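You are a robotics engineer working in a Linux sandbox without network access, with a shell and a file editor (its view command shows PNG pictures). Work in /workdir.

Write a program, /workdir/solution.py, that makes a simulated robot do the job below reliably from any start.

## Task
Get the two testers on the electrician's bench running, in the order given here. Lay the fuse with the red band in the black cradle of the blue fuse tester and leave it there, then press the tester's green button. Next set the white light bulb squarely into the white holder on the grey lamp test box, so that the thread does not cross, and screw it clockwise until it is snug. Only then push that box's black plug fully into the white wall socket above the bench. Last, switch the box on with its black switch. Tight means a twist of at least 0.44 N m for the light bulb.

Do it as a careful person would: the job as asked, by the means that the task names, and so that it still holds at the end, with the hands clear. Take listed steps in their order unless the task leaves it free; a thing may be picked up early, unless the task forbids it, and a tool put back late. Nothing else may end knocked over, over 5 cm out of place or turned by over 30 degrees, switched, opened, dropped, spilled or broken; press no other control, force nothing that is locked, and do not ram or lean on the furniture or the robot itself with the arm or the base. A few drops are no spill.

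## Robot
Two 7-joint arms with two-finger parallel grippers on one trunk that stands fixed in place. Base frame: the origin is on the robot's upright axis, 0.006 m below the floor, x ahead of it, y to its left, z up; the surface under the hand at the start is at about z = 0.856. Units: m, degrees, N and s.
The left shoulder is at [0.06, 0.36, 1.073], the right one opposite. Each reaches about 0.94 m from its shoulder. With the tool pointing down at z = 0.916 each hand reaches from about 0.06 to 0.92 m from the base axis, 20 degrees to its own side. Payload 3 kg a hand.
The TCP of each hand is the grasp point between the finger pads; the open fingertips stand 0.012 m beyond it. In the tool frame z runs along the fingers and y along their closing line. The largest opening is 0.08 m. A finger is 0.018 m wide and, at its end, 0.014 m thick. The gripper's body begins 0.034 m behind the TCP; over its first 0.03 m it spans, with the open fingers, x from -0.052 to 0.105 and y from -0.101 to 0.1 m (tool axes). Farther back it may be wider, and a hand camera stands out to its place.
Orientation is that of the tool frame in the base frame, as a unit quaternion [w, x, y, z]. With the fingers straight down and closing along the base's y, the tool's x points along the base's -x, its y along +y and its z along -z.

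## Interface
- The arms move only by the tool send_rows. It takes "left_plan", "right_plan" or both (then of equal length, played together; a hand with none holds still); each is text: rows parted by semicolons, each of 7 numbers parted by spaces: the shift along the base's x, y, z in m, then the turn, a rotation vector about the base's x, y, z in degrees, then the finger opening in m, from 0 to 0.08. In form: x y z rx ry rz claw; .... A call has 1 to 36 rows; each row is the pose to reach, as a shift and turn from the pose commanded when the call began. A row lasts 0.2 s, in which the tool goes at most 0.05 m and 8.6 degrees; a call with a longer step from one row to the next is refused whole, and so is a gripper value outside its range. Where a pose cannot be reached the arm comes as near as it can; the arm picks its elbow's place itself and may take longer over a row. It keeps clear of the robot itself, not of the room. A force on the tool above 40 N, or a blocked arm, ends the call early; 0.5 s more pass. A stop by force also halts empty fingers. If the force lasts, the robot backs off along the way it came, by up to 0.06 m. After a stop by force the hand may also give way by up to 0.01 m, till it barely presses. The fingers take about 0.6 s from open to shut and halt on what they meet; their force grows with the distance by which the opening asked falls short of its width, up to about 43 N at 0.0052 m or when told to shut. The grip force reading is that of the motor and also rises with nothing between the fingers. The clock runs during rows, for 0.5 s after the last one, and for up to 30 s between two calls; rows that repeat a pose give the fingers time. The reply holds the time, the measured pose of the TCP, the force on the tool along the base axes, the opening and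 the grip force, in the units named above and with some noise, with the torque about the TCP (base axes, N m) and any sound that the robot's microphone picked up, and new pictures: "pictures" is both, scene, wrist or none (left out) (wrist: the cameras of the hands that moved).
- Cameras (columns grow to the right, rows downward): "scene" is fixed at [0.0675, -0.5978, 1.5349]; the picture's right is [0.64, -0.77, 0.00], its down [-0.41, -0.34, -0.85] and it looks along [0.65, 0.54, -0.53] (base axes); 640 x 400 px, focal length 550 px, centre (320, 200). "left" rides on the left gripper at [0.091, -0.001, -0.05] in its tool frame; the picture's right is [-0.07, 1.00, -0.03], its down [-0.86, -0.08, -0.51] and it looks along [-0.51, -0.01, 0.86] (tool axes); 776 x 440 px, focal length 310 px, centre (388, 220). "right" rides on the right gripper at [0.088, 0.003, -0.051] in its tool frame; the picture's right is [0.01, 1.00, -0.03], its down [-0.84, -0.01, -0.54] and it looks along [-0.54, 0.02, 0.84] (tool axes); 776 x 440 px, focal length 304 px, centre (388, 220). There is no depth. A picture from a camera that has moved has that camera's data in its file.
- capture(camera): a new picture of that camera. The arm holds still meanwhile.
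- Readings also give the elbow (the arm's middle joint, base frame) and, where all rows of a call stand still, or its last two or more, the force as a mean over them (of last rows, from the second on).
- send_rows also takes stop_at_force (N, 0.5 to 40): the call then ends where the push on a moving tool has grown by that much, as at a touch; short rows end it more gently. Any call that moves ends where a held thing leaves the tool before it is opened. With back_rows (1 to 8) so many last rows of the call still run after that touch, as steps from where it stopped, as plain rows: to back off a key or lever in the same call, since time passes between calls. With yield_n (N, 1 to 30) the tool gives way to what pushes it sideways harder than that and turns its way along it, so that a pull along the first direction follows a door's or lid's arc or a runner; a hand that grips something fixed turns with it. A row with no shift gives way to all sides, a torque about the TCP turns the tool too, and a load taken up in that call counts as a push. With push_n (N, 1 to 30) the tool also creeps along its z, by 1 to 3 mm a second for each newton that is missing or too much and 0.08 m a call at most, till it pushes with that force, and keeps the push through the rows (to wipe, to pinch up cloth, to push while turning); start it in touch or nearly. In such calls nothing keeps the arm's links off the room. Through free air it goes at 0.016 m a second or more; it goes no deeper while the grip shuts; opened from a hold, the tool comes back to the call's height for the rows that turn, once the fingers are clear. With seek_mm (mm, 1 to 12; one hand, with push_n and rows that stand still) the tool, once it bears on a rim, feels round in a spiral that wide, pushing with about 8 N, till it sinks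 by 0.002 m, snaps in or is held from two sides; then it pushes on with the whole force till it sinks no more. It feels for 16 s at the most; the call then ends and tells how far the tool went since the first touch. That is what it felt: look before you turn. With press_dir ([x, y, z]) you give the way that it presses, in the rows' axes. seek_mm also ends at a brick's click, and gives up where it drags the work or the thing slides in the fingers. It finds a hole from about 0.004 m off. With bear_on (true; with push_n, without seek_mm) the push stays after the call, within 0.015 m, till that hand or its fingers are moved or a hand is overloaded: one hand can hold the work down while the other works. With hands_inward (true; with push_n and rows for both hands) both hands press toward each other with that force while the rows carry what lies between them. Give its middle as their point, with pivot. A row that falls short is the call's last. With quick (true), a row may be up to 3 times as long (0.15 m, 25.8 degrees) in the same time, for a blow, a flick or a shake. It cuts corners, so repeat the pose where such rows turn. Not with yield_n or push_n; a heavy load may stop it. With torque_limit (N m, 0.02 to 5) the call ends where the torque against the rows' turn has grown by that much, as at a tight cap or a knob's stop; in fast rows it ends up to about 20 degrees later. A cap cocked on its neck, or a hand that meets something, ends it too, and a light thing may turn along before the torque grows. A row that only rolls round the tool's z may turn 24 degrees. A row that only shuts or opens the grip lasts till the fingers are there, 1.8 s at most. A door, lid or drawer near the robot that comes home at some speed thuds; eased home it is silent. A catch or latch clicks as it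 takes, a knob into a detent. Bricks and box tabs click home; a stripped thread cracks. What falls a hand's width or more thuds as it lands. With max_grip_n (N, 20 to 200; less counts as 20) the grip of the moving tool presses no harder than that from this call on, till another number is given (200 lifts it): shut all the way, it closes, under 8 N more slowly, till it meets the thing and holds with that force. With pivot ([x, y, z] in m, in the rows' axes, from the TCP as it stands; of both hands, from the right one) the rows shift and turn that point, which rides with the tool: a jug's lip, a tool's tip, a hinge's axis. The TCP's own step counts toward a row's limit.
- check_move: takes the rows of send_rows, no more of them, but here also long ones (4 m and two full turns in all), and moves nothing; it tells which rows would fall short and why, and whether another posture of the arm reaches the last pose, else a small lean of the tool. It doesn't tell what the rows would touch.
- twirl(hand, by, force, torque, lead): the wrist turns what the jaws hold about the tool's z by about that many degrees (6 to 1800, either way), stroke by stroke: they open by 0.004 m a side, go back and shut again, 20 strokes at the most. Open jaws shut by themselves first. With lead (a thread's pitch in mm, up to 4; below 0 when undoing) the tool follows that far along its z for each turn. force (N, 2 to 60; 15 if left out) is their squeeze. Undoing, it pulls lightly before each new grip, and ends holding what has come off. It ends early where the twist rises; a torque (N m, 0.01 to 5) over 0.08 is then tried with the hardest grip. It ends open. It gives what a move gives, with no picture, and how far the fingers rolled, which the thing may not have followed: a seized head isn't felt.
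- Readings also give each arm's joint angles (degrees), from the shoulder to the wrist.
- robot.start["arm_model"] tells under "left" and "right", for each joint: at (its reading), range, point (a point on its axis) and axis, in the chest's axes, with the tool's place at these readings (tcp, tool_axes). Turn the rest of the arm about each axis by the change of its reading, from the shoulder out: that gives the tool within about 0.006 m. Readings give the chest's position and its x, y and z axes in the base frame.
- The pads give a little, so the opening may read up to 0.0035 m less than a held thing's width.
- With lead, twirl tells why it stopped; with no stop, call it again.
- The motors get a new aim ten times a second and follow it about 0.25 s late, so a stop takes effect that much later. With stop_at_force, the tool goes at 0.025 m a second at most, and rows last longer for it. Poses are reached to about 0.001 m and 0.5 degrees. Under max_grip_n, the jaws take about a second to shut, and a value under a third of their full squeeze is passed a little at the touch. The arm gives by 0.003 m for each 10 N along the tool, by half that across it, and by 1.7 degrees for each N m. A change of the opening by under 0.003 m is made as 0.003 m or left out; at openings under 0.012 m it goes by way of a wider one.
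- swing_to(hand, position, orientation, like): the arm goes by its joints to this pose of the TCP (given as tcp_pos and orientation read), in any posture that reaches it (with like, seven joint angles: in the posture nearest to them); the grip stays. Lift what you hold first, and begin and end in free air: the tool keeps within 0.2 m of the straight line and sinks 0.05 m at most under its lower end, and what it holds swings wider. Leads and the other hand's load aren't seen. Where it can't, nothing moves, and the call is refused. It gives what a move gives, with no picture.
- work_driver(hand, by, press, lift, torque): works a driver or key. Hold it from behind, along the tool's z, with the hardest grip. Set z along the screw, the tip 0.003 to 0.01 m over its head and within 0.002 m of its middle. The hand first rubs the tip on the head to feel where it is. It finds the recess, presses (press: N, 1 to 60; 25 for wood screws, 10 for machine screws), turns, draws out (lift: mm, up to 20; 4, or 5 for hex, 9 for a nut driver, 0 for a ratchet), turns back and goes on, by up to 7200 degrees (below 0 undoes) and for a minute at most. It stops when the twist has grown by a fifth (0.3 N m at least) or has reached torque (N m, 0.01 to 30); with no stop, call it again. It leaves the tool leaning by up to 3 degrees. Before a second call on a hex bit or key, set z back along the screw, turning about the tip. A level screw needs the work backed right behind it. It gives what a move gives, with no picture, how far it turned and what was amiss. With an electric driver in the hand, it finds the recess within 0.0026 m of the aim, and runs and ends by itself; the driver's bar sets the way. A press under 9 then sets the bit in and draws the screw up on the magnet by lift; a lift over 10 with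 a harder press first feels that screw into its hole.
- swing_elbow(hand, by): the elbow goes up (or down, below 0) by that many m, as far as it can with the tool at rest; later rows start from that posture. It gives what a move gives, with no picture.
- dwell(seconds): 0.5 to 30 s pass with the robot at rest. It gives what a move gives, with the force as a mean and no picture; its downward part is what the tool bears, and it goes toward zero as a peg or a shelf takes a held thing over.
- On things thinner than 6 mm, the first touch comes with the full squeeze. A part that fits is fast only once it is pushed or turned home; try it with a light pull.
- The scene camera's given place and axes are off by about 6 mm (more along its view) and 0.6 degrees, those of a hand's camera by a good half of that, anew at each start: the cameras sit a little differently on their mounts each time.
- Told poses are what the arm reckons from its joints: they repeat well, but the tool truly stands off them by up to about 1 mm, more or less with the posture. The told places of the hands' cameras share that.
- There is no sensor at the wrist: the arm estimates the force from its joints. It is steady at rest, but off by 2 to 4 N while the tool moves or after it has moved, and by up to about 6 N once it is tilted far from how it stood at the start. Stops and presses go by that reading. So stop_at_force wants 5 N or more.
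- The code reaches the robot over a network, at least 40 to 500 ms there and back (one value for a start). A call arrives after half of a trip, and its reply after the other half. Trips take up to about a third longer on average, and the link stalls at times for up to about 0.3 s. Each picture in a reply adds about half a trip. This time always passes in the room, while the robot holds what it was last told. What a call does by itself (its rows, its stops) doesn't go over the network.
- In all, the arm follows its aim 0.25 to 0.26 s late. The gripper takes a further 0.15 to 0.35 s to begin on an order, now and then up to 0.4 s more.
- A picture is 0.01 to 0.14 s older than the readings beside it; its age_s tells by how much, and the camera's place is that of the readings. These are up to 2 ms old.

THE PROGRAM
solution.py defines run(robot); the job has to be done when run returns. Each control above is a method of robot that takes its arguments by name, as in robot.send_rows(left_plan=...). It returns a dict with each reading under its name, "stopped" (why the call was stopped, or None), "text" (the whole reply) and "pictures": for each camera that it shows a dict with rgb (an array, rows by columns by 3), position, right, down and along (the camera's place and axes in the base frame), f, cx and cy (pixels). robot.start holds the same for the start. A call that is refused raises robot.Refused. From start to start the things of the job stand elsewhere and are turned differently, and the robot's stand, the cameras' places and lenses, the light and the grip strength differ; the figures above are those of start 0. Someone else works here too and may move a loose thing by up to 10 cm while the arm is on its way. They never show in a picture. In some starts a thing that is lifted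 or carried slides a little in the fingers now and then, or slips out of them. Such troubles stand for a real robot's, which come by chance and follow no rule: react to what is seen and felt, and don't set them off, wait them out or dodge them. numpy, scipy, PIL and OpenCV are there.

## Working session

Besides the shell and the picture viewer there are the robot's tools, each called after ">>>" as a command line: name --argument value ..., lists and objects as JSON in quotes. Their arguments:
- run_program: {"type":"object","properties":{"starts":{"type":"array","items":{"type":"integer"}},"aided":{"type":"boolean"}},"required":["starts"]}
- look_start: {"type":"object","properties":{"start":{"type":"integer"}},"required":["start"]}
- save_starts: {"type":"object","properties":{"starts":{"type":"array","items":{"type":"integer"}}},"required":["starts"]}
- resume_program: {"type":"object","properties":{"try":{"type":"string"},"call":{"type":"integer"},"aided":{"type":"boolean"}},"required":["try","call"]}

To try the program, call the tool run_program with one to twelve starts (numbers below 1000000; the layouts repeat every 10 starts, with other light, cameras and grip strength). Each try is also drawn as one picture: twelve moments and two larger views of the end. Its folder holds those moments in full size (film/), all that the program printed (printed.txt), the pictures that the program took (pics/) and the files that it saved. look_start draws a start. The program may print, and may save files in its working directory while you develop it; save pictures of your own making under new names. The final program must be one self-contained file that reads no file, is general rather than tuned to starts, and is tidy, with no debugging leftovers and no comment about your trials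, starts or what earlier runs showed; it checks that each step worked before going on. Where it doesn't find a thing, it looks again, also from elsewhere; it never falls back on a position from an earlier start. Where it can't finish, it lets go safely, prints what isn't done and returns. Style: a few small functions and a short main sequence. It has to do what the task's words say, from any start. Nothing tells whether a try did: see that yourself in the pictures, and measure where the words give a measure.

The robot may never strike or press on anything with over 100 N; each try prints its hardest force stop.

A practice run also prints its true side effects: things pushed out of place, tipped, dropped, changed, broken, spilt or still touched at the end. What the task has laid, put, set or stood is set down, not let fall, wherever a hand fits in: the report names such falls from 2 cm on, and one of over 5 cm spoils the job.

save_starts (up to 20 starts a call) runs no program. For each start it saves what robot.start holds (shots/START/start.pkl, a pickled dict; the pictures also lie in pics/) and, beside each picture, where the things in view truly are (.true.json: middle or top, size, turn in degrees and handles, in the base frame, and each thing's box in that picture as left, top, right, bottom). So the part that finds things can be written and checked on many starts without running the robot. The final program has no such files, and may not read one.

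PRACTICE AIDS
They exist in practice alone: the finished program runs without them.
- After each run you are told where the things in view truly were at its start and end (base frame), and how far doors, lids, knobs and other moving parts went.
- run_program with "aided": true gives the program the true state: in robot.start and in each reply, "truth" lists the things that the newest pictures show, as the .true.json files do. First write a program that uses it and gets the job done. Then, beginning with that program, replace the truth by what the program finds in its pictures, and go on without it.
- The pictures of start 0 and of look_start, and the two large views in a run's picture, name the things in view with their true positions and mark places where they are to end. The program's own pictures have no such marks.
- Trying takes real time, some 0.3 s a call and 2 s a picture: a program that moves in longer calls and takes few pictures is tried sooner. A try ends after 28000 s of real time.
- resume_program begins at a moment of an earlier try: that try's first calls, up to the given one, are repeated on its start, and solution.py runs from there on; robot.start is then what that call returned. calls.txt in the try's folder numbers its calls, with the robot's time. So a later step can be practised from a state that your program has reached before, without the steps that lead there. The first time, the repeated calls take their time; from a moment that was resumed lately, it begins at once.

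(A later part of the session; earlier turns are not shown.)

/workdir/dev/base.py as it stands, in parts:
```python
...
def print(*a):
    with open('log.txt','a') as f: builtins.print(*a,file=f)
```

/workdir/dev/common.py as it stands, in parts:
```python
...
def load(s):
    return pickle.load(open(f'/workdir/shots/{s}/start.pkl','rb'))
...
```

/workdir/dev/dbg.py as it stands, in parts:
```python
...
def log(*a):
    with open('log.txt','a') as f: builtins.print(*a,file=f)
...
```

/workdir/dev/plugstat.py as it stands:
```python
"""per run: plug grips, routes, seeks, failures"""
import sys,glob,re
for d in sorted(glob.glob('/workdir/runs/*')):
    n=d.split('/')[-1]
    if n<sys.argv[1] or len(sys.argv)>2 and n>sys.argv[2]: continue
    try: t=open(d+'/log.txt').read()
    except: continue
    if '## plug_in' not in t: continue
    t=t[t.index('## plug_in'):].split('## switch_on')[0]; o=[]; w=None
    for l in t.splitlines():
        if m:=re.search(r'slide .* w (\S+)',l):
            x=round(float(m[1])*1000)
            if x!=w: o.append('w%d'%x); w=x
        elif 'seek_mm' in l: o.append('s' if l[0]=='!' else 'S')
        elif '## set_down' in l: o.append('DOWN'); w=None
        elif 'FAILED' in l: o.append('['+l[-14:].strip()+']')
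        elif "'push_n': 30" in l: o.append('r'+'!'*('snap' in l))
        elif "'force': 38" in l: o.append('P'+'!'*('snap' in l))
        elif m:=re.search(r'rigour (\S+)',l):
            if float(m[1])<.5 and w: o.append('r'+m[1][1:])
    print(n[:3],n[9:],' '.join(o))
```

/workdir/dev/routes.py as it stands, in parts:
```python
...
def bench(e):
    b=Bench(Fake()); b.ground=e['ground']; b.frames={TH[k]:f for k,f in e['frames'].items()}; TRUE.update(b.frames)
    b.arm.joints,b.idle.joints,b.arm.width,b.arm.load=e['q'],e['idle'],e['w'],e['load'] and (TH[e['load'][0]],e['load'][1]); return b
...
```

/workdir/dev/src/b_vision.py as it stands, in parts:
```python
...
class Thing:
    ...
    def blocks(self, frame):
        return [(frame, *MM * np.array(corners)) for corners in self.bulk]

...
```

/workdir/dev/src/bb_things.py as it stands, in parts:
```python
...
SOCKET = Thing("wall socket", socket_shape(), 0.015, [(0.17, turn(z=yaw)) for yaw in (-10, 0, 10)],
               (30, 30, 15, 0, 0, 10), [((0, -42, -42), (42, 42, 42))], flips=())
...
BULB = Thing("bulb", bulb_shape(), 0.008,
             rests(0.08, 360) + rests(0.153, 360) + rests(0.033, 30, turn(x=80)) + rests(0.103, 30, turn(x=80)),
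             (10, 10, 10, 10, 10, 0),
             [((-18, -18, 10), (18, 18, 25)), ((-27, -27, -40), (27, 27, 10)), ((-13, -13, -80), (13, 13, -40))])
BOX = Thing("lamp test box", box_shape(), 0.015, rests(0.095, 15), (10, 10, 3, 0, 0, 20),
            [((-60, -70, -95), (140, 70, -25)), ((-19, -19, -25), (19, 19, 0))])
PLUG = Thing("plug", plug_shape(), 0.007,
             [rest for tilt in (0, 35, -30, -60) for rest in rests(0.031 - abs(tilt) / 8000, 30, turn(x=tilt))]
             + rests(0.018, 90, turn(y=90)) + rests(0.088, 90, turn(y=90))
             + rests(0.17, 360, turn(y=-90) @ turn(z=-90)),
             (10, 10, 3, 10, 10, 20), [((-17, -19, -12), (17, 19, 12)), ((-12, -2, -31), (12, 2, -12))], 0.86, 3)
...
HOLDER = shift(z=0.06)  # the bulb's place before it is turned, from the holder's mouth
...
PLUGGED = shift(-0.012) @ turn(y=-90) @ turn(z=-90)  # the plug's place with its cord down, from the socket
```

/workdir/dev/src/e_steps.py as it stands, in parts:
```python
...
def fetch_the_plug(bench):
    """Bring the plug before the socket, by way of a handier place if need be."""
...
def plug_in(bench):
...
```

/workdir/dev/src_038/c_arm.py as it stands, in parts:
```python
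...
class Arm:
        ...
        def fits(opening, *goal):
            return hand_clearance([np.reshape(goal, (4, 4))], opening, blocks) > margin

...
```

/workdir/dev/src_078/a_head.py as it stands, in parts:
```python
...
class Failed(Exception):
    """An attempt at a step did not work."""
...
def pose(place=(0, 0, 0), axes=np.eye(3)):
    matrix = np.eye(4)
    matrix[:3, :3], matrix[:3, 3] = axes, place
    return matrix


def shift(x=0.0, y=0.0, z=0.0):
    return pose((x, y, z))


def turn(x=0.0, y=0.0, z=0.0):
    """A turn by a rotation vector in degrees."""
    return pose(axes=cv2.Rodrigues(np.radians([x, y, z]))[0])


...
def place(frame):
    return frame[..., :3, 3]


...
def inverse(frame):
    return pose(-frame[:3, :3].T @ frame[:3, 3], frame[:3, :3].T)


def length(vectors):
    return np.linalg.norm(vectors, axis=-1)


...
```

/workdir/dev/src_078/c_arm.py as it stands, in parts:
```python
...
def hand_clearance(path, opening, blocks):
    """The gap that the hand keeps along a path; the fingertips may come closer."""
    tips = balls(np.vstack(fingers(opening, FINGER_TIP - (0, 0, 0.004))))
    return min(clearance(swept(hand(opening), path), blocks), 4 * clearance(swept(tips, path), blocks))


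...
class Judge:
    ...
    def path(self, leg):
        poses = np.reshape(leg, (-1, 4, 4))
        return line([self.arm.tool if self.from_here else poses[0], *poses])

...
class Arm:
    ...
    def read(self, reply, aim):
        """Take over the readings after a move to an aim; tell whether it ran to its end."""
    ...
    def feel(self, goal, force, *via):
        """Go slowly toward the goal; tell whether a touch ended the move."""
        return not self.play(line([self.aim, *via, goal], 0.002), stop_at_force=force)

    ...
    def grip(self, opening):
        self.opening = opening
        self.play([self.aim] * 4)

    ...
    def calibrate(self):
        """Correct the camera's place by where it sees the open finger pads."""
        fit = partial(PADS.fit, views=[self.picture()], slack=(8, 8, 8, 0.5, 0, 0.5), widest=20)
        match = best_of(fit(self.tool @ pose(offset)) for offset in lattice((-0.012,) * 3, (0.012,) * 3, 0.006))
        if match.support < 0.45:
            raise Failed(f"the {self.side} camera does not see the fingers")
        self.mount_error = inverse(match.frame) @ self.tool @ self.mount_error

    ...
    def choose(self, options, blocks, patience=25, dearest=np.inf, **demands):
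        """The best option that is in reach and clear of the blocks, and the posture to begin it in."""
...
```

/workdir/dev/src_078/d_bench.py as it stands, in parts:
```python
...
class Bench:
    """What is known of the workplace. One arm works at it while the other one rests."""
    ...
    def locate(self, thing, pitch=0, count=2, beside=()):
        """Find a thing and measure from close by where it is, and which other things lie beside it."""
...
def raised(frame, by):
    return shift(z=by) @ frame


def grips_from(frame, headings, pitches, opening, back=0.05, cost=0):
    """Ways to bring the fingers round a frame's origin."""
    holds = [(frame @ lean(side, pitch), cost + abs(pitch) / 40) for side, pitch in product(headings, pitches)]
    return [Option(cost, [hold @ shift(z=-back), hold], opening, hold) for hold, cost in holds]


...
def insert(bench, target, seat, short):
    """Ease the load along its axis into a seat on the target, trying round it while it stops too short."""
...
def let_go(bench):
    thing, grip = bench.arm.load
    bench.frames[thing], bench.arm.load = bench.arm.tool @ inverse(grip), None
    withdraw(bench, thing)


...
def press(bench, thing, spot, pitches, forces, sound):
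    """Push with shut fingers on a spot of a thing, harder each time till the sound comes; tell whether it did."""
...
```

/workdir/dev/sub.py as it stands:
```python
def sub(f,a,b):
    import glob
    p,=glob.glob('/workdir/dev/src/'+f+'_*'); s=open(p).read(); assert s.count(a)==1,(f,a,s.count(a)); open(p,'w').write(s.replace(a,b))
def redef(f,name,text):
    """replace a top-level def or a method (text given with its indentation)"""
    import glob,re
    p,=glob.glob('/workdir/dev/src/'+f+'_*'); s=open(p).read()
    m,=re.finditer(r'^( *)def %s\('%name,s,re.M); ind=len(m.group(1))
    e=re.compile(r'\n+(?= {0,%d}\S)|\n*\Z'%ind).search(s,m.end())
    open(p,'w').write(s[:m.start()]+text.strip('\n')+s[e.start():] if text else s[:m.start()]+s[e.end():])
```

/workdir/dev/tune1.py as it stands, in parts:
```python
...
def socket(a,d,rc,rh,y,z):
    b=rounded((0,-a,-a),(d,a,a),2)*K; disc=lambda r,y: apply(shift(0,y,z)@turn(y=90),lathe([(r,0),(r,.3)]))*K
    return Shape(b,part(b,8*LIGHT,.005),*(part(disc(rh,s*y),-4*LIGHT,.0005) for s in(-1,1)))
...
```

View /workdir/runs/080_start301/film.png

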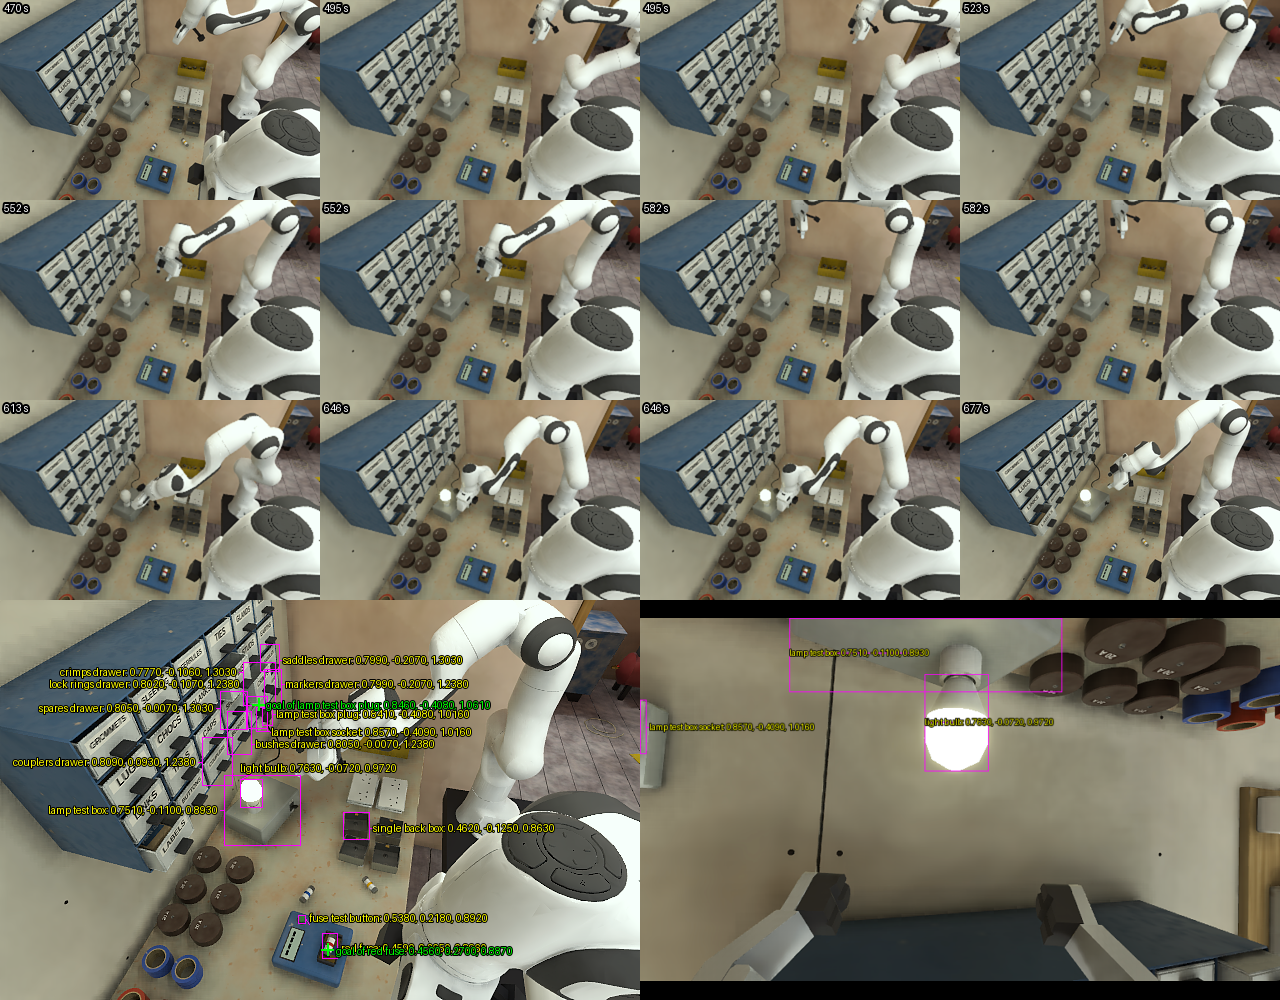

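```bash
cd /workdir && grep -v "^\." runs/080_start301/log.txt | cut -c1-150 | head -40; grep -n "" runs/078_start301/calls.txt | sed -n 205,240p | cut -c1-260
```

```text
## find_the_bench call 0 cpu 1
# calib left sup 0.64 ev 28 [-5.5  1.9  2.4]
# calib right sup 0.73 ev 36 [0.8 3.3 1.3]
#0 [10] fit wall socket sup 0.40 ev 26 err [2.1 0.8 2.4] yaw -3 tilt 0.0 (true -92 90)
#! FAILED the wall socket is nowhere to be seen
## find_the_bench call 10 cpu 3
# calib left sup 0.71 ev 34 [-5.6  1.7  2. ]
# calib right sup 0.73 ev 36 [0.4 3.2 1.5]
#1 [20] fit wall socket sup 0.44 ev 48 err [3.2 0.6 1.7] yaw -4 tilt 0.0 (true -92 90)
#2 [20] fit lamp test box sup 0.60 ev 227 err [2.7 1.6 1.8] yaw -107 tilt 0.0 (true -107 0)
#3 [20] fit bulb sup 0.49 ev 71 [ 0.772 -0.067  0.976] yaw -6 tilt 25.4
#4 [20] fit plug sup 0.80 ev 188 err [ 2.6 -0.3  2.2] yaw -91 tilt 95.7 (true -92 90)
#5 [29] fit wall socket sup 0.34 ev 0 err [ 1.1 -0.2  0.2] yaw -2 tilt 0.0 (true -92 90)
#6 [39] fit wall socket sup 0.52 ev 17 err [-203.7  533.2    5.5] yaw -19 tilt 0.0 (true -92 90)
#7 [48] fit wall socket sup 0.11 ev -15 err [-332.4  444.     7.4] yaw -18 tilt 0.0 (true -92 90)
#8 [57] fit wall socket sup 0.44 ev 12 err [-399.1    1.1  -46.8] yaw -2 tilt 0.0 (true -92 90)
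#9 [69] fit wall socket sup 0.56 ev 19 err [-455.6  657.7   12.3] yaw -5 tilt 0.0 (true -92 90)
#10 [78] fit wall socket sup 0.24 ev -20 err [-560.7  614.7    3.1] yaw -13 tilt 0.0 (true -92 90)
#! FAILED the wall socket is nowhere to be seen
the wall socket is nowhere to be seen
## switch_on call 78 cpu 34
#11 [83] fit lamp test box sup 0.65 ev 114 err [-0.   1.4  1.3] yaw -107 tilt 0.0 (true -107 0)
# glows False 48 2.52 0.023
# chose cost 0.0 head -17 lean 40 xz 0.6 -> head -17 lean 4 xz 0.1 gap 14 open 0.030
!96 send_rows r t 647.8 [0.6477, -0.1299, 0.886] F [1.6, 0.2, -1.0] M [0.01, 0.1, 0.15] w 0.0298 q [0, 29, 23, 111, -20, 40, -128]   click 
# glows True 48 2.64 0.000
# glows True 48 2.76 0.000
None
again
## switch_on call 106 cpu 37
#12 [110] fit lamp test box sup 0.78 ev 147 err [1.1 0.6 1.2] yaw -107 tilt 0.0 (true -107 0)
# glows True 48 2.75 0.000
# glows True 48 2.72 0.000
None
cpu 39 pictures 35
205:205 412.4 s send_rows
206:206 414.8 s send_rows
207:207 417.8 s send_rows
208:208 418.1 s capture
209:209 423.9 s send_rows
210:210 426.2 s send_rows
211:211 427.8 s send_rows
212:212 430.4 s swing_to
213:213 432.5 s swing_to
214:214 434.0 s swing_to
215:215 435.3 s swing_to
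216:216 437.4 s swing_to
217:217 439.4 s send_rows
218:218 439.6 s capture
219:219 441.7 s swing_to
220:220 441.9 s capture
221:221 444.2 s swing_to
222:222 446.0 s swing_to
223:223 446.2 s capture
224:224 452.4 s swing_to
225:225 454.2 s swing_to
226:226 455.4 s swing_to
227:227 456.5 s swing_to
228:228 456.7 s capture
229:229 458.8 s swing_to
230:230 460.9 s swing_to
231:231 462.9 s swing_to
232:232 464.9 s swing_to
233:233 465.2 s capture
234:234 467.8 s swing_to
235:235 469.7 s swing_to
236:236 471.6 s swing_to
```

```bash
cd /workdir && cat > dev/x_depth.py <<'E'

def run(robot):
    b=Bench(robot); b.screwed=260
    b.arm.grip(0.08); b.arm.calibrate()
    b.frames[SOCKET]=shift(0.857,-0.409,1.016)@turn(z=-2); b.ground=raised(b.frames[SOCKET],-0.17)
    b.frames[PLUG]=b.frames[SOCKET]@PLUGGED
    b.frames[BOX]=shift(0.763,-0.072,0.941)@turn(z=-107); b.frames[BULB]=b.frames[BOX]@HOLDER
    for k in range(2):
        log('proud',place(inverse(b.frames[SOCKET] @ PLUGGED) @ b.locate(PLUG, 25, 3)))
        log([(t['name'],t.get('middle')) for t in robot.capture(camera='right')['truth'] if 'box plug' in str(t) or 'box socket' in str(t)])
        if not k: log('snap',press(b, PLUG, shift(z=0.012), (-44, -32, -20, 20, 32, 44), [38], "snap"))
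E
dev/mk dev/x_depth.py
```

```text
(no output)
```

>>> resume_program --try "078_start301" --call 236 --aided true

```text
start 301: the program ran to its end; ended at 525 s after 30 calls; force stops 0; side effects: none; picture: runs/081_start301/film.png
truly, at the start (base frame, m): red fuse middle [0.589, 0.087, 0.855], turned 59.0 degrees; fuse cradle top [0.456, 0.27, 0.887], turned -94.0 degrees; fuse test button middle [0.537, 0.218, 0.891], slid to -0.0 (shut 0.0, open 0.004); lamp test box middle [0.752, -0.11, 0.893], turned -107.0 degrees; lamp test box plug middle [0.821, -0.34, 0.867], turned -61.0 degrees; lamp test box socket middle [0.857, -0.409, 1.016], turned -92.0 degrees; lamp test switch middle [0.659, -0.135, 0.875], turned to -0.0 degrees (shut 0.0, open 50.0); earths drawer middle [0.799, -0.207, 1.368], slid to 0.0 (shut 0.0, open 0.128); saddles drawer middle [0.799, -0.207, 1.303], slid to -0.0 (shut 0.0, open 0.128); clips drawer middle [0.799, -0.207, 1.433], slid to 0.0 (shut 0.0, open 0.128); pins packet middle [0.763, -0.005, 1.366], turned -96.0 degrees; markers drawer middle [0.799, -0.207, 1.238], slid to -0.0 (shut 0.0, open 0.128); crimps drawer middle [0.777, -0.106, 1.303], slid to 0.0254 (shut 0.0, open 0.128); pins drawer middle [0.78, -0.006, 1.368], slid to 0.0253 (shut 0.0, open 0.128); markers packet middle [0.822, -0.207, 1.236], turned -88.0 degrees; studs drawer middle [0.802, -0.107, 1.368], slid to 0.0 (shut 0.0, open 0.128)
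truly, at the end (base frame, m): red fuse middle [0.459, 0.265, 0.896], turned 83.0 degrees; fuse cradle top [0.456, 0.27, 0.887], turned -94.0 degrees; fuse test button middle [0.538, 0.218, 0.892], slid to -0.0 (shut 0.0, open 0.004); lamp test box middle [0.752, -0.111, 0.893], turned -107.0 degrees; lamp test box plug middle [0.844, -0.408, 1.016], turned -92.0 degrees; lamp test box socket middle [0.857, -0.409, 1.016], turned -92.0 degrees; lamp test switch middle [0.659, -0.135, 0.875], turned to -0.0 degrees (shut 0.0, open 50.0); markers drawer middle [0.799, -0.207, 1.238], slid to -0.0 (shut 0.0, open 0.128); lamp test box cord middle [0.802, -0.336, 0.891]; saddles drawer middle [0.799, -0.207, 1.303], slid to -0.0 (shut 0.0, open 0.128); earths drawer middle [0.799, -0.207, 1.368], slid to 0.0 (shut 0.0, open 0.128); lock rings drawer middle [0.802, -0.107, 1.238], slid to 0.0 (shut 0.0, open 0.128); crimps drawer middle [0.777, -0.106, 1.303], slid to 0.0254 (shut 0.0, open 0.128); clips drawer middle [0.799, -0.207, 1.433], slid to 0.0 (shut 0.0, open 0.128); light bulb middle [0.764, -0.072, 0.972], turned 21.0 degrees; studs drawer middle [0.802, -0.107, 1.368], slid to 0.0 (shut 0.0, open 0.128)
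truly, parts that move: fuse test button slides from 0 (shut) to 4 (open) mm: -0 at the start, -0 to -0 on the way, -0 at the end; lamp test switch turns from 0 (shut) to 50 (open) degrees: -0 at the start, -0 to -0 on the way, -0 at the end; earths drawer slides from 0 (shut) to 128 (open) mm: 0 at the start, 0 to 0 on the way, 0 at the end; saddles drawer slides from 0 (shut) to 128 (open) mm: -0 at the start, -0 to -0 on the way, -0 at the end; clips drawer slides from 0 (shut) to 128 (open) mm: 0 at the start, 0 to 0 on the way, 0 at the end; markers drawer slides from 0 (shut) to 128 (open) mm: -0 at the start, -0 to -0 on the way, -0 at the end; crimps drawer slides from 0 (shut) to 128 (open) mm: 25.4 at the start, 25.4 to 25.4 on the way, 25.4 at the end; pins drawer slides from 0 (shut) to 128 (open) mm: 25.3 at the start, 25.3 to 25.3 on the way, 25.3 at the end
```

```bash
cd /workdir && grep -v "picture\|swing_to" runs/081_start301/log.txt | cut -c1-210 | head -40; python3 dev/plugstat.py 076 2>&1 | tail -14 | cut -c1-200
```

```text
.1 send_rows r t 473.1 [0.34, -0.4191, 1.2499] F [3.1, 1.2, 1.3] M [-0.18, 0.09, 0.07] w 0.08 q [0, -59, -8, 143, -6, 81, -4]    
# calib right sup 0.71 ev 34 [0.8 3.4 1.4]
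#0 [10] fit plug sup 0.68 ev 150 err [ 0.7 -0.2  1. ] yaw -93 tilt 90.0 (true -92 90)
#1 [10] fit plug sup 0.68 ev 150 err [ 0.7 -0.2  1. ] yaw -93 tilt 90.0 (true -92 90)
proud [-0.0005  0.001   0.0128]
[('lamp test box plug', None), ('lamp test box socket', None)]
# chose cost 0.5 head 14 lean 80 xz -0.5 -> head 14 lean 80 xz -0.5 gap 64 open 0.000
.14 send_rows r t 497.5 [0.7745, -0.4146, 1.0222] F [3.9, 2.1, -1.5] M [-0.1, -0.39, -0.02] w 0.0 q [-11, 21, 4, 112, 145, 38, -94]    
#2 [15] confirm plug sup 0.67 ev 49 err [ 0.8 -0.4  0.5] yaw -93 tilt 89.9 (true -92 90)
.16 send_rows r t 499.2 [0.7966, -0.4055, 1.0157] F [3.6, 1.4, -0.7] M [-0.09, -0.35, 0.17] w 0.0 q [-10, 25, 4, 108, 146, 36, -95]    
!17 send_rows r t 502.9 [0.8079, -0.4067, 1.0153] F [-3.5, 1.8, -1.2] M [-0.03, -0.3, -0.01] w 0.0 q [-9, 26, 4, 105, 145, 35, -94]  {'stop_at_force': 38}  stopped in row 14 (right hand): the force on the tool 
.18 send_rows r t 504.6 [0.7767, -0.4148, 1.0222] F [2.4, 0.7, -1.5] M [-0.02, -0.29, 0.24] w 0.0 q [-10, 21, 4, 112, 145, 38, -94]    
snap False
.23 send_rows r t 513.8 [0.7889, -0.4329, 1.1389] F [3.6, 1.0, -0.5] M [-0.22, 0.13, 0.15] w 0.08 q [-6, 21, -3, 87, 20, 54, -48]    
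#3 [29] fit plug sup 0.71 ev 148 err [ 0.1 -0.3  0.9] yaw -91 tilt 90.8 (true -92 90)
#4 [29] fit plug sup 0.71 ev 148 err [ 0.1 -0.3  0.9] yaw -91 tilt 90.8 (true -92 90)
proud [-0.0002  0.0008  0.0104]
[('lamp test box plug', None), ('lamp test box socket', None)]
076 188 w38 w36 [s no clear way] [s no clear way] DOWN [s no clear way] [s no clear way] [s no clear way] [s no clear way] [s no clear way] [s no clear way] [s no clear way]
076 208 [s no clear way] w39 r.38 s r r w37 s w36 s r!
076 210 w36 s r!
076 211 w37 s r r!
076 212 w40 [ped on its way] s r!
076 213 w36 s r r
076 214 w54 DOWN w54 s r!
076 215 w36 s r r s r r [s no clear way] [s not fully in]
076 217 w40 s r!
076 219 w54 DOWN w40 s r!
077 188 
```

```bash
cd /workdir && for d in runs/076_* runs/075_* runs/074_*; do [ -f $d/log.txt ] || continue; echo "$d  S: $(grep 'fit wall socket' $d/log.txt | tail -1 | sed 's/.*err//; s/yaw.*//')  P: $(grep 'fit plug' $d/log.txt | tail -1 | sed 's/.*err//; s/yaw.*//')"; done 2>&1 | cut -c1-140; grep -n "push_n': 30" -A3 runs/076_start210/log.txt runs/076_start212/log.txt runs/076_start217/log.txt | cut -c1-330
```

```text
runs/076_start188  S:  [ 0.   0.1 -0.8]   P:  [-0.2 -1.3 -0.7] 
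runs/076_start208  S:  [0.5 0.2 0.9]   P:  [0.8 0.4 0.9] 
runs/076_start210  S:  [ 0.  -0.4 -1.3]   P:  [ 0.6 -0.5 -1.2] 
runs/076_start211  S:  [0.8 0.6 1. ]   P:  [0.  0.2 1.1] 
runs/076_start212  S:  [ 2.5 -0.2 -0.4]   P:  [ 0.9  0.3 -1.2] 
runs/076_start213  S:  [0.3 0.4 0.3]   P:  [-0.6 -0.6  0.6] 
runs/076_start214  S:  [1.5 0.3 0.5]   P:  [ 1.2 -0.3 -0.2] 
runs/076_start215  S:  [ 1.3  1.  -1.3]   P:  [ 0.2  0.1 -1.3] 
runs/076_start217  S:  [ 0.1  0.3 -1.5]   P:  [ 0.1 -1.3 -3.3] 
runs/076_start219  S:  [ 0.6 -1.  -0.9]   P:  [-0.4 -0.6 -1.3] 
runs/075_start188  S:   P: 
runs/074_start158  S:  [ 0.3 -1.8 -2.3]   P:  [ 0.2 -2.5 -2.3] 
runs/074_start166  S:  [1.7 0.8 1.4]   P:  [0.9 1.2 1.1] 
runs/074_start168  S:  [ 0.2 -0.7  0.7]   P:  [ 0.2 -0.4 -0.3] 
runs/074_start176  S:  [ 0.5 -1.1  0.5]   P:  [ 1.2 -0.6  0.3] 
runs/074_start178  S:  [ 0.4  1.1 -0.1]   P:  [ 0.7  0.2 -0.2] 
runs/074_start188  S:  [ 0.6  0.9 -0.2]   P:  [125.   83.8 -69.7] 
runs/074_start198  S:  [-0.3  1.3 -0.6]   P:  [ 0.1  1.  -0.8] 
runs/074_start208  S:  [ 0.4 -0.6  0.8]   P:  [ 0.2 -0.   1.1] 
runs/076_start210/log.txt:243:!173 send_rows r t 337.4 [0.9343, -0.3368, 1.0183] F [-32.7, -4.2, -2.3] M [-0.09, -0.21, 0.41] w 0.036 q [-23, 57, 31, 68, -66, 5, -143]  {'push_n': 30, 'press_dir': [0.9937143393595208, 0.11189561578655276, -0.003344087172837594]} snap 
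runs/076_start210/log.txt-244-.174 send_rows r t 340.0 [0.9343, -0.3368, 1.0183] F [-1.4, -1.3, 0.1] M [-0.19, -0.13, 0.07] w 0.0519 q [-23, 57, 31, 69, -66, 4, -142]    
runs/076_start210/log.txt-245-.175 send_rows r t 342.4 [0.8842, -0.3424, 1.0545] F [-1.5, -1.7, 1.4] M [-0.08, 0.03, 0.16] w 0.0519 q [-24, 43, 25, 84, -70, -1, -130]    
runs/076_start210/log.txt-246-.176 swing_to r t 344.3 [0.8919, -0.3666, 1.0896] F [-0.7, -0.3, 1.2] M [-0.16, 0.09, -0.08] w 0.0519 q [-23, 38, 25, 85, -48, 9, -93] dq 0.7   
--
runs/076_start212/log.txt:344:!236 send_rows r t 523.9 [0.844, -0.5203, 1.0248] F [-30.0, 6.5, -0.4] M [0.14, -0.67, 0.06] w 0.04 q [24, 62, -63, 93, 151, 89, -205]  {'push_n': 30, 'press_dir': [0.9921052120916112, -0.12529248257497969, -0.00538905843906785]} snap 
runs/076_start212/log.txt-345-.237 send_rows r t 526.7 [0.8438, -0.5205, 1.025] F [-3.5, -4.6, -1.0] M [0.13, -0.06, 0.32] w 0.0559 q [24, 62, -64, 93, 151, 89, -205]    
runs/076_start212/log.txt-346-.238 send_rows r t 528.6 [0.7919, -0.5612, 1.0247] F [-0.6, -2.6, -1.0] M [0.25, -0.11, 0.37] w 0.0559 q [23, 59, -65, 102, 147, 96, -207]    
runs/076_start212/log.txt-347-.239 swing_to r t 531.1 [0.8139, -0.5235, 1.0729] F [-1.7, -2.8, 0.5] M [0.16, -0.03, 0.16] w 0.0559 q [20, 53, -65, 89, 122, 92, -167] dq 0.5   
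--
runs/076_start217/log.txt:260:!184 send_rows r t 369.9 [0.9361, -0.3407, 1.0176] F [-29.2, -3.1, 1.2] M [0.08, -0.81, 0.12] w 0.0402 q [-5, 50, 12, 72, -151, 38, -124]  {'push_n': 30, 'press_dir': [0.9937712722869054, 0.11038519603716715, 0.015289436650812425]} snap 
runs/076_start217/log.txt-261-.185 send_rows r t 372.6 [0.9361, -0.3406, 1.0177] F [-0.4, 0.3, 0.9] M [-0.11, -0.25, -0.05] w 0.0562 q [-5, 50, 12, 72, -151, 38, -124]    
runs/076_start217/log.txt-262-.186 send_rows r t 374.3 [0.8774, -0.3227, 1.0158] F [1.2, 0.2, 0.8] M [-0.01, -0.16, 0.15] w 0.0562 q [-4, 38, 11, 91, -151, 45, -120]    
runs/076_start217/log.txt-263-.187 swing_to r t 376.6 [0.8588, -0.3645, 1.0177] F [0.6, 1.6, 0.3] M [-0.15, 0.0, -0.01] w 0.0562 q [-5, 35, 10, 89, -100, 39, -90] dq 0.3   
```

```bash
cd /workdir && python3 - <<'E' 2>&1 | tail -5 | cut -c1-200
import sys; sys.path.insert(0,'dev')
from sub import *
redef('e','plug_in','''def plug_in(bench):
    def proud():
        """By how much the plug stands out of the socket."""
        plug = inverse(home) @ bench.locate(PLUG, 25, 3)
        return plug[2, 3] if length(place(plug)) < 0.02 else np.inf

    arm, home = bench.arm, bench.frames[SOCKET] @ PLUGGED
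    if proud() == np.inf:
        fetch_the_plug(bench)
        arm.sounds = ""
        insert(bench, SOCKET, home, 0.015)
        arm.feel(pose(-0.012 * home[:3, 2]) @ arm.aim, 26)
        let_go(bench)
    if "snap" not in arm.sounds or proud() > 0.002:
        if proud() < np.inf:
            press(bench, PLUG, shift(z=0.012), (-44, -32, -20, 20, 32, 44), [38], "snap")
        if proud() > 0.003:
            raise Failed("the plug is not fully in")
''')
E
cat > dev/x_feel.py <<'E'

def run(robot):
    b=Bench(robot); arm=b.arm; arm.opening=0
    log(robot.start['text'][:900])
    home=shift(0.8465,-0.409,1.016)@turn(z=-2)@PLUGGED
    def t(): log([t for t in robot.capture(camera='right')['truth'] if 'box plug' in str(t)])
    t(); log(arm.feel(pose(-0.012 * home[:3, 2]) @ arm.aim, 26)); t()
    arm.grip(0.054); t()
E
dev/mk dev/x_feel.py; sed -n '/^def plug_in/,/^def ways_to_switch/p' dev/src/e_steps.py
```

```text
def plug_in(bench):
    def proud():
        """By how much the plug stands out of the socket."""
        plug = inverse(home) @ bench.locate(PLUG, 25, 3)
        return plug[2, 3] if length(place(plug)) < 0.02 else np.inf

    arm, home = bench.arm, bench.frames[SOCKET] @ PLUGGED
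    if proud() == np.inf:
        fetch_the_plug(bench)
        arm.sounds = ""
        insert(bench, SOCKET, home, 0.015)
        arm.feel(pose(-0.012 * home[:3, 2]) @ arm.aim, 26)
        let_go(bench)
    if "snap" not in arm.sounds or proud() > 0.002:
        if proud() < np.inf:
            press(bench, PLUG, shift(z=0.012), (-44, -32, -20, 20, 32, 44), [38], "snap")
        if proud() > 0.003:
            raise Failed("the plug is not fully in")


def ways_to_switch(box):
```

>>> resume_program --try "078_start301" --call 209 --aided true

```text
start 301: the program ran to its end; ended at 429 s after 5 calls; force stops 1, the hardest at 44 N; side effects: none; picture: runs/082_start301/film.png
truly, at the start (base frame, m): red fuse middle [0.589, 0.087, 0.855], turned 59.0 degrees; fuse cradle top [0.456, 0.27, 0.887], turned -94.0 degrees; fuse test button middle [0.537, 0.218, 0.891], slid to -0.0 (shut 0.0, open 0.004); lamp test box middle [0.752, -0.11, 0.893], turned -107.0 degrees; lamp test box plug middle [0.821, -0.34, 0.867], turned -61.0 degrees; lamp test box socket middle [0.857, -0.409, 1.016], turned -92.0 degrees; lamp test switch middle [0.659, -0.135, 0.875], turned to -0.0 degrees (shut 0.0, open 50.0); earths drawer middle [0.799, -0.207, 1.368], slid to 0.0 (shut 0.0, open 0.128); saddles drawer middle [0.799, -0.207, 1.303], slid to -0.0 (shut 0.0, open 0.128); clips drawer middle [0.799, -0.207, 1.433], slid to 0.0 (shut 0.0, open 0.128); pins packet middle [0.763, -0.005, 1.366], turned -96.0 degrees; markers drawer middle [0.799, -0.207, 1.238], slid to -0.0 (shut 0.0, open 0.128); crimps drawer middle [0.777, -0.106, 1.303], slid to 0.0254 (shut 0.0, open 0.128); pins drawer middle [0.78, -0.006, 1.368], slid to 0.0253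 (shut 0.0, open 0.128); markers packet middle [0.822, -0.207, 1.236], turned -88.0 degrees; studs drawer middle [0.802, -0.107, 1.368], slid to 0.0 (shut 0.0, open 0.128)
truly, at the end (base frame, m): red fuse middle [0.459, 0.265, 0.896], turned 83.0 degrees; fuse cradle top [0.456, 0.27, 0.887], turned -94.0 degrees; fuse test button middle [0.538, 0.218, 0.892], slid to -0.0 (shut 0.0, open 0.004); lamp test box middle [0.752, -0.111, 0.893], turned -107.0 degrees; lamp test box plug middle [0.842, -0.408, 1.016], turned -92.0 degrees; lamp test box socket middle [0.857, -0.409, 1.016], turned -92.0 degrees; lamp test switch middle [0.659, -0.135, 0.875], turned to -0.0 degrees (shut 0.0, open 50.0); lamp test box cord middle [0.801, -0.336, 0.891]; markers drawer middle [0.799, -0.207, 1.238], slid to -0.0 (shut 0.0, open 0.128); light bulb middle [0.764, -0.072, 0.972], turned 21.0 degrees; saddles drawer middle [0.799, -0.207, 1.303], slid to -0.0 (shut 0.0, open 0.128); lock rings packet middle [0.825, -0.121, 1.236], turned -91.0 degrees; lock rings drawer middle [0.802, -0.107, 1.238], slid to 0.0 (shut 0.0, open 0.128); double socket plate middle [0.466, -0.295, 0.859], turned -90.0 degrees; double socket plate middle [0.464, -0.293, 0.85], turned -93.0 degrees; earths drawer middle [0.799, -0.207, 1.368], slid to 0.0 (shut 0.0, open 0.128)
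truly, parts that move: fuse test button slides from 0 (shut) to 4 (open) mm: -0 at the start, -0 to 3 on the way, -0 at the end; lamp test switch turns from 0 (shut) to 50 (open) degrees: -0 at the start, -0 to -0 on the way, -0 at the end; earths drawer slides from 0 (shut) to 128 (open) mm: 0 at the start, 0 to 0 on the way, 0 at the end; saddles drawer slides from 0 (shut) to 128 (open) mm: -0 at the start, -0 to -0 on the way, -0 at the end; clips drawer slides from 0 (shut) to 128 (open) mm: 0 at the start, 0 to 0 on the way, 0 at the end; markers drawer slides from 0 (shut) to 128 (open) mm: -0 at the start, -0 to -0 on the way, -0 at the end; crimps drawer slides from 0 (shut) to 128 (open) mm: 25.4 at the start, 25.4 to 25.4 on the way, 25.4 at the end; pins drawer slides from 0 (shut) to 128 (open) mm: 25.3 at the start, 25.3 to 25.3 on the way, 25.3 at the end
```

```bash
cd /workdir && cut -c1-420 runs/082_start301/log.txt | head -40; ls runs/082_start301/pics
```

```text
t: 423.9
left_tcp_pos: [0.3401, 0.42, 1.2503]
left_orientation: [0.13, -0.001, 0.992, 0.0]
left_contact_force: [0.8, 3.1, 0.9]
left_moment: [-0.34, 0.16, -0.01]
left_gripper_width: 0.08
left_grasp_force: 0.1
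left_joint angles: [-2.9, -58.7, -6.4, 142.7, -3.8, 81.0, -6.6]
left_elbow: [-0.168, 0.358, 1.3071]
right_tcp_pos: [0.8307, -0.4077, 1.0039]
right_orientation: [0.021, 0.577, -0.023, 0.816]
right_contact_force: [0.2, 2.5, 2.2]
right_moment: [-0.09, -0.65, 0.19]
right_gripper_width: 0.036
right_grasp_force: 36.1
right_joint angles: [47.8, 59.5, -57.8, 105.2, -154.7, 64.5, 33.0]
right_elbow: [0.31, -0.1892, 1.1961]
right joints allow a turn about the tool's z of: [90.0, -270.0]
chest position: [-0.0002, 0.0001, 1.073]
chest axes: [[1.0, 0.0001, 0.0001], [-0.0001, 1.0, -0.0001], [-0.0001, 0.0001, 1.0]]
heard: snap
stops so far: 1, the hardest at 44 N
stopped in row 23 (right hand): the 
.1 picture 0
[{'name': 'lamp test box plug', 'centre': [0.841, -0.408, 1.016], 'size': [0.036, 0.04, 0.043], 'yaw': -92.0, 'tilt': 90, 'foot_top_z': [0.996, 1.036]}]
!2 send_rows r t 426.2 [0.8311, -0.4079, 1.0038] F [0.7, 1.4, 1.8] M [0.06, -0.41, 0.29] w 0.036 q [48, 60, -58, 105, -155, 65, 34]  {'stop_at_force': 26}  stopped in row 6 (right hand): the force on the tool changed by as much as was asked; the commanded pose now lies on the row's lin
True
.3 picture 1
[{'name': 'lamp test box plug', 'centre': [0.842, -0.408, 1.016], 'size': [0.036, 0.04, 0.043], 'yaw': -92.0, 'tilt': 90, 'foot_top_z': [0.996, 1.036]}]
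.4 send_rows r t 429.0 [0.8309, -0.408, 1.0037] F [3.5, 2.9, -1.1] M [0.05, -0.48, -0.12] w 0.054 q [48, 60, -58, 105, -155, 65, 34]    
.5 picture 2
[{'name': 'lamp test box plug', 'centre': [0.842, -0.408, 1.016], 'size': [0.036, 0.04, 0.043], 'yaw': -92.0, 'tilt': 90, 'foot_top_z': [0.996, 1.036]}]
cpu 0 pictures 3
247_right.json
247_right.png
249_right.json
249_right.png
251_right.json
251_right.png
```

```bash
cd /workdir && python3 - <<'E' 2>&1 | tail -5 | cut -c1-200
import sys; sys.path.insert(0,'dev')
from sub import *
sub('e','''        arm.feel(pose(-0.012 * home[:3, 2]) @ arm.aim, 26)
''','')
sub('e','or proud() > 0.002:','or proud() > 0.001:  # the fingertips may have met the socket first')
E
dev/mk; cat dev/restore.py; A='## plug_in' W=150 dev/lg 076_start215 '^[!]|FAILED|chose|fit plug|held|##' | tail -32
```

```text
def restore(robot,runname,n):
    F=pickle.load(open(f'/workdir/runs/{runname}/fits.pkl','rb')); TH={t.name:t for t in globals().values() if isinstance(t,Thing)}; b=Bench(robot)
    L=pickle.load(open(f'/workdir/runs/{runname}/log.pkl','rb'))
    for kind,name,fr,V in F[:n+1]:
        if kind=='fit': b.frames[TH[name]]=fr
        if kind=='fit' and name=='wall socket': b.ground=raised(fr,-.17)
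    k,cam=V[-1]; p=L[k]; r=p['reply']; w,x,y,z=r['right_orientation']; T=pose(r['right_tcp_pos'],Rotation.from_quat([x,y,z,w]).as_matrix())
    told=pose(p['position'],np.transpose([p[a] for a in('right','down','along')])); b.arm.mount_error=inverse(T)@cam@inverse(told)@T
    b.arm.aim=b.arm.tool
    if kind=='held': b.arm.load=TH[name],inverse(fr)@b.arm.tool; b.arm.opening=0
    return b
# chose cost 0.0 -5/73/-1.0 -> -5/73/-1.0 gap 30 open 0.046
# chose cost 0.0 -5/73/-1.0 -> -5/73/-1.0 gap 30 open 0.046
#40 [220] held plug sup 0.56 ev 20 err [0.6 -0. -0.5] yaw -95 tilt 90.0 (true -96 93)
#41 [221] held plug sup 0.54 ev 19 err [0.5 -0.1 -0.8] yaw -95 tilt 89.7 (true -96 93)
!223 r t 405.5 [0.7965, -0.4377, 1.02] F [0.5, -2.6, -1.3] M [0.01, 0.15, 0.34] w 0.0362 {'force': 6} 
!224 r t 419.6 [0.8014, -0.4387, 1.0216] F [1.3, -2.8, -1.7] M [0.0, 0.04, 0.5] w 0.0358 {'push_n': 12, 'seek_mm': 6} 
#43 [225] held plug sup 0.50 ev 15 err [0.3 0.1 0.2] yaw -95 tilt 91.3 (true -95 90)
#44 [232] held plug sup 0.51 ev 16 err [1.9 -0.3 0.7] yaw -95 tilt 86.2 (true -95 88)
!234 r t 440.3 [0.7996, -0.4389, 1.0216] F [1.9, -4.0, -0.8] M [-0.16, 0.19, 0.46] w 0.0358 {'force': 6} 
!235 r t 444.8 [0.806, -0.4392, 1.022] F [-0.1, -2.4, 0.4] M [-0.13, 0.37, 0.45] w 0.0358 {'push_n': 12, 'seek_mm': 6} 
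#46 [236] held plug sup 0.45 ev 11 err [2.5 -0.2 1.5] yaw -94 tilt 88.7 (true -94 91)
!240 r t 449.7 [0.8062, -0.4393, 1.022] F [-2.9, -4.0, 0.4] M [-0.16, 0.41, 0.35] w 0.0358 {'force': 10} 
#! FAILED the right hand finds no clear way
#47 [254] fit plug sup 0.70 ev 153 err [-0.6 0.2 -0.4] yaw -96 tilt 89.8 (true -94 89)
#48 [254] fit plug sup 0.70 ev 152 err [-0.6 0.2 -0.4] yaw -96 tilt 89.8 (true -94 89)
# chose cost 0.5 14/90/0.0 -> 14/90/0.0 gap 48 open 0.000
!263 r t 489.5 [0.7822, -0.4377, 1.021] F [-6.1, -1.4, 0.1] M [-0.31, 0.22, 0.55] w 0.0 {'force': 38} 
#50 [274] fit plug sup 0.66 ev 130 err [0.4 0. -1.] yaw -94 tilt 89.1 (true -94 89)
#51 [274] fit plug sup 0.66 ev 129 err [0.4 0.2 -1.] yaw -93 tilt 89.2 (true -94 89)
#! FAILED the plug is not fully in
## plug_in call 274 cpu 86
#52 [280] fit plug sup 0.67 ev 132 err [0.6 0.1 -1.4] yaw -94 tilt 88.6 (true -94 89)
#53 [280] fit plug sup 0.67 ev 132 err [0.6 0.1 -1.4] yaw -94 tilt 88.6 (true -94 89)
#54 [286] fit plug sup 0.57 ev 94 err [0.6 0.3 -0.9] yaw -91 tilt 89.4 (true -94 89)
#55 [286] fit plug sup 0.57 ev 94 err [0.6 0.4 -0.9] yaw -91 tilt 89.3 (true -94 89)
# chose cost 0.5 17/80/-0.5 -> 17/80/-0.5 gap 50 open 0.000
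!292 r t 537.2 [0.7845, -0.44, 1.0198] F [-7.0, -1.3, -1.5] M [-0.19, -0.02, 0.39] w 0.0 {'force': 38} snap 
#57 [302] fit plug sup 0.65 ev 126 err [0.2 0.1 -1.3] yaw -94 tilt 90.0 (true -94 90)
#58 [302] fit plug sup 0.65 ev 125 err [0.2 0.1 -1.3] yaw -94 tilt 90.0 (true -94 90)
## switch_on call 302 cpu 100
# chose cost 0.1 42/45/0.7 -> 42/9/0.2 gap 12 open 0.030
!326 r t 596.4 [0.6107, -0.3778, 0.8896] F [0.5, -0.3, -0.2] M [-0.03, 0.19, 0.11] w 0.0298 click 
```

```bash
cd /workdir && cat > /tmp/t_press.py <<'E'
import sys,glob,pickle,types
sys.path.insert(0,'/workdir')
src=''.join(open(f).read() for f in sorted(glob.glob('/workdir/dev/src/[a-e]*.py')))
import numpy as np
m=types.ModuleType('S'); sys.modules['S']=m; exec(src,m.__dict__); globals().update({k:v for k,v in m.__dict__.items() if not k.startswith('__')})
class R: start=pickle.load(open('/workdir/shots/0/start.pkl','rb'))
TH={t.name:t for t in m.__dict__.values() if isinstance(t,Thing)}
for d in sorted(glob.glob('/workdir/runs/0[67][0-9]_*')):
    try: F=pickle.load(open(d+'/fits.pkl','rb'))
    except Exception: continue
    b=Bench(R)
    for kind,name,fr,V in F:
        if kind=='fit' and name in TH: b.frames[TH[name]]=fr
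    if SOCKET not in b.frames or BOX not in b.frames: continue
    b.ground=raised(b.frames[SOCKET],-.17); b.frames[BULB]=b.frames[BOX]@HOLDER; b.frames[PLUG]=b.frames[SOCKET]@PLUGGED
    out=[]
    for mg in (0.003,0,-0.006):
        try:
            o,_=b.arm.choose(grips_from(b.frames[PLUG]@shift(z=0.024),range(0,360,30),(-44,-32,-20,20,32,44),0,0.035),b.blocks(PLUG),margin=mg)
            out.append('gap %d'%(1000*hand_clearance(o.poses,0,b.blocks(PLUG)))); break
        except Blocked: out.append('B')
    print(d[-12:],(place(inverse(b.ground)@b.frames[BULB])*1000).round()[:2],*out,end=' | ')
E
timeout 500 python3 /tmp/t_press.py 2>&1 | tail -5 | sed 's/_start/ /g' | cut -c1-4000
```

```text
060 100 [-220.  219.] gap 43 | 060 101 [-98. 333.] gap 50 | 060 102 [-159.   86.] gap 31 | 060 103 [-177.  192.] gap 51 | 060 104 [-58. 328.] gap 43 | 060 105 [-217.  178.] gap 49 | 060 106 [-178.  127.] gap 18 | 060 108 [-172.   37.] gap 20 | 060 109 [-199.  195.] gap 43 | /060 27 [-89. 249.] gap 43 | 061 100 [-212.  228.] gap 43 | 061 102 [-135.   95.] gap 27 | 061 107 [-96. 248.] gap 43 | 061 108 [-189.   35.] gap 31 | 061 109 [-197.  195.] gap 43 | 061 110 [-217.  223.] gap 43 | 064 111 [-105.  332.] gap 51 | 064 112 [-137.   92.] gap 29 | 064 113 [-174.  202.] gap 43 | 064 114 [-60. 327.] gap 43 | 064 115 [-217.  178.] gap 49 | 064 116 [-163.  114.] gap 31 | 064 117 [-120.  192.] gap 43 | 064 118 [-190.   30.] gap 31 | 064 119 [-196.  197.] gap 43 | 066 116 [-182.   87.] gap 31 | 066 120 [-212.  229.] gap 43 | 066 121 [-98. 334.] gap 50 | 066 122 [-137.   94.] gap 27 | 066 123 [-178.  195.] gap 51 | 066 124 [-59. 328.] gap 43 | 066 125 [-219.  175.] gap 51 | 066 126 [-194.  105.] gap 31 | 066 127 [-74. 275.] gap 43 | 066 128 [-172.   39.] gap 30 | 066 129 [-200.  193.] gap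 43 | 069 130 [-217.  223.] gap 43 | 069 131 [-102.  331.] gap 51 | 069 132 [-135.   96.] gap 26 | 069 136 [-181.  136.] gap 31 | 069 137 [-70. 193.] gap 43 | 069 138 [-172.   44.] gap 32 | 070 132 [-135.   97.] gap 26 | 070 133 [-174.  200.] gap 51 | 070 134 [-66. 326.] gap 43 | 070 135 [-217.  180.] gap 50 | 070 138 [-171.   42.] gap 31 | 070 139 [-205.  188.] gap 43 | 070 141 [-97. 334.] gap 49 | 070 146 [-173.  128.] gap 26 | 073 138 [-191.   50.] gap 33 | 073 142 [-136.   95.] gap 28 | 073 144 [-59. 328.] gap 43 | 073 147 [-60. 224.] gap 43 | 073 148 [-160.   31.] gap 21 | 073 149 [-197.  197.] gap 43 | 073 156 [-179.  134.] gap 25 | 073 158 [-171.   43.] gap 30 | 074 158 [-192.   47.] gap 32 | 074 166 [-182.  160.] gap 51 | 074 168 [-154.   42.] gap 22 | 074 176 [-160.  100.] gap 31 | 074 178 [-190.   32.] gap 21 | 074 188 [-173.   35.] gap 19 | 074 198 [-192.   47.] gap 31 | 074 208 [-190.   33.] gap 31 | 076 188 [-172.   36.] gap 19 | 076 208 [-193.   46.] gap 32 | 076 210 [-219.  222.] gap 43 | 076 211 [-96. 333.] gap 50 | 076 212 [-132.   98.] gap 24 | 076 213 [-177.  194.] gap 51 | 076 214 [-57. 331.] gap 43 | 076 215 [-219.  175.] gap 50 | 076 217 [-61. 222.] gap 43 | 076 219 [-199.  194.] gap 43 | 079 301 [-379.  -10.] B B B | 
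```

```bash
cd /workdir && dev/mk final && python3 dev/lint.py 2>&1 | grep -v blank | tail -5 | cut -c1-200; cp -r dev/src dev/src_083; sed -n '/^def plug_in/,/^def ways_to_switch/p' solution.py; wc -l solution.py; awk 'length>120' solution.py | wc -l
```

```text
1504 lines
def plug_in(bench):
    def proud():
        """By how much the plug stands out of the socket."""
        plug = inverse(home) @ bench.locate(PLUG, 25, 3)
        return plug[2, 3] if length(place(plug)) < 0.02 else np.inf

    arm, home = bench.arm, bench.frames[SOCKET] @ PLUGGED
    if proud() == np.inf:
        fetch_the_plug(bench)
        arm.sounds = ""
        insert(bench, SOCKET, home, 0.015)
        let_go(bench)
    if "snap" not in arm.sounds or proud() > 0.001:  # the fingertips may have met the socket first
        if proud() < np.inf:
            press(bench, PLUG, shift(z=0.012), (-44, -32, -20, 20, 32, 44), [38], "snap")
        if proud() > 0.003:
            raise Failed("the plug is not fully in")


def ways_to_switch(box):
1504 solution.py
0
```

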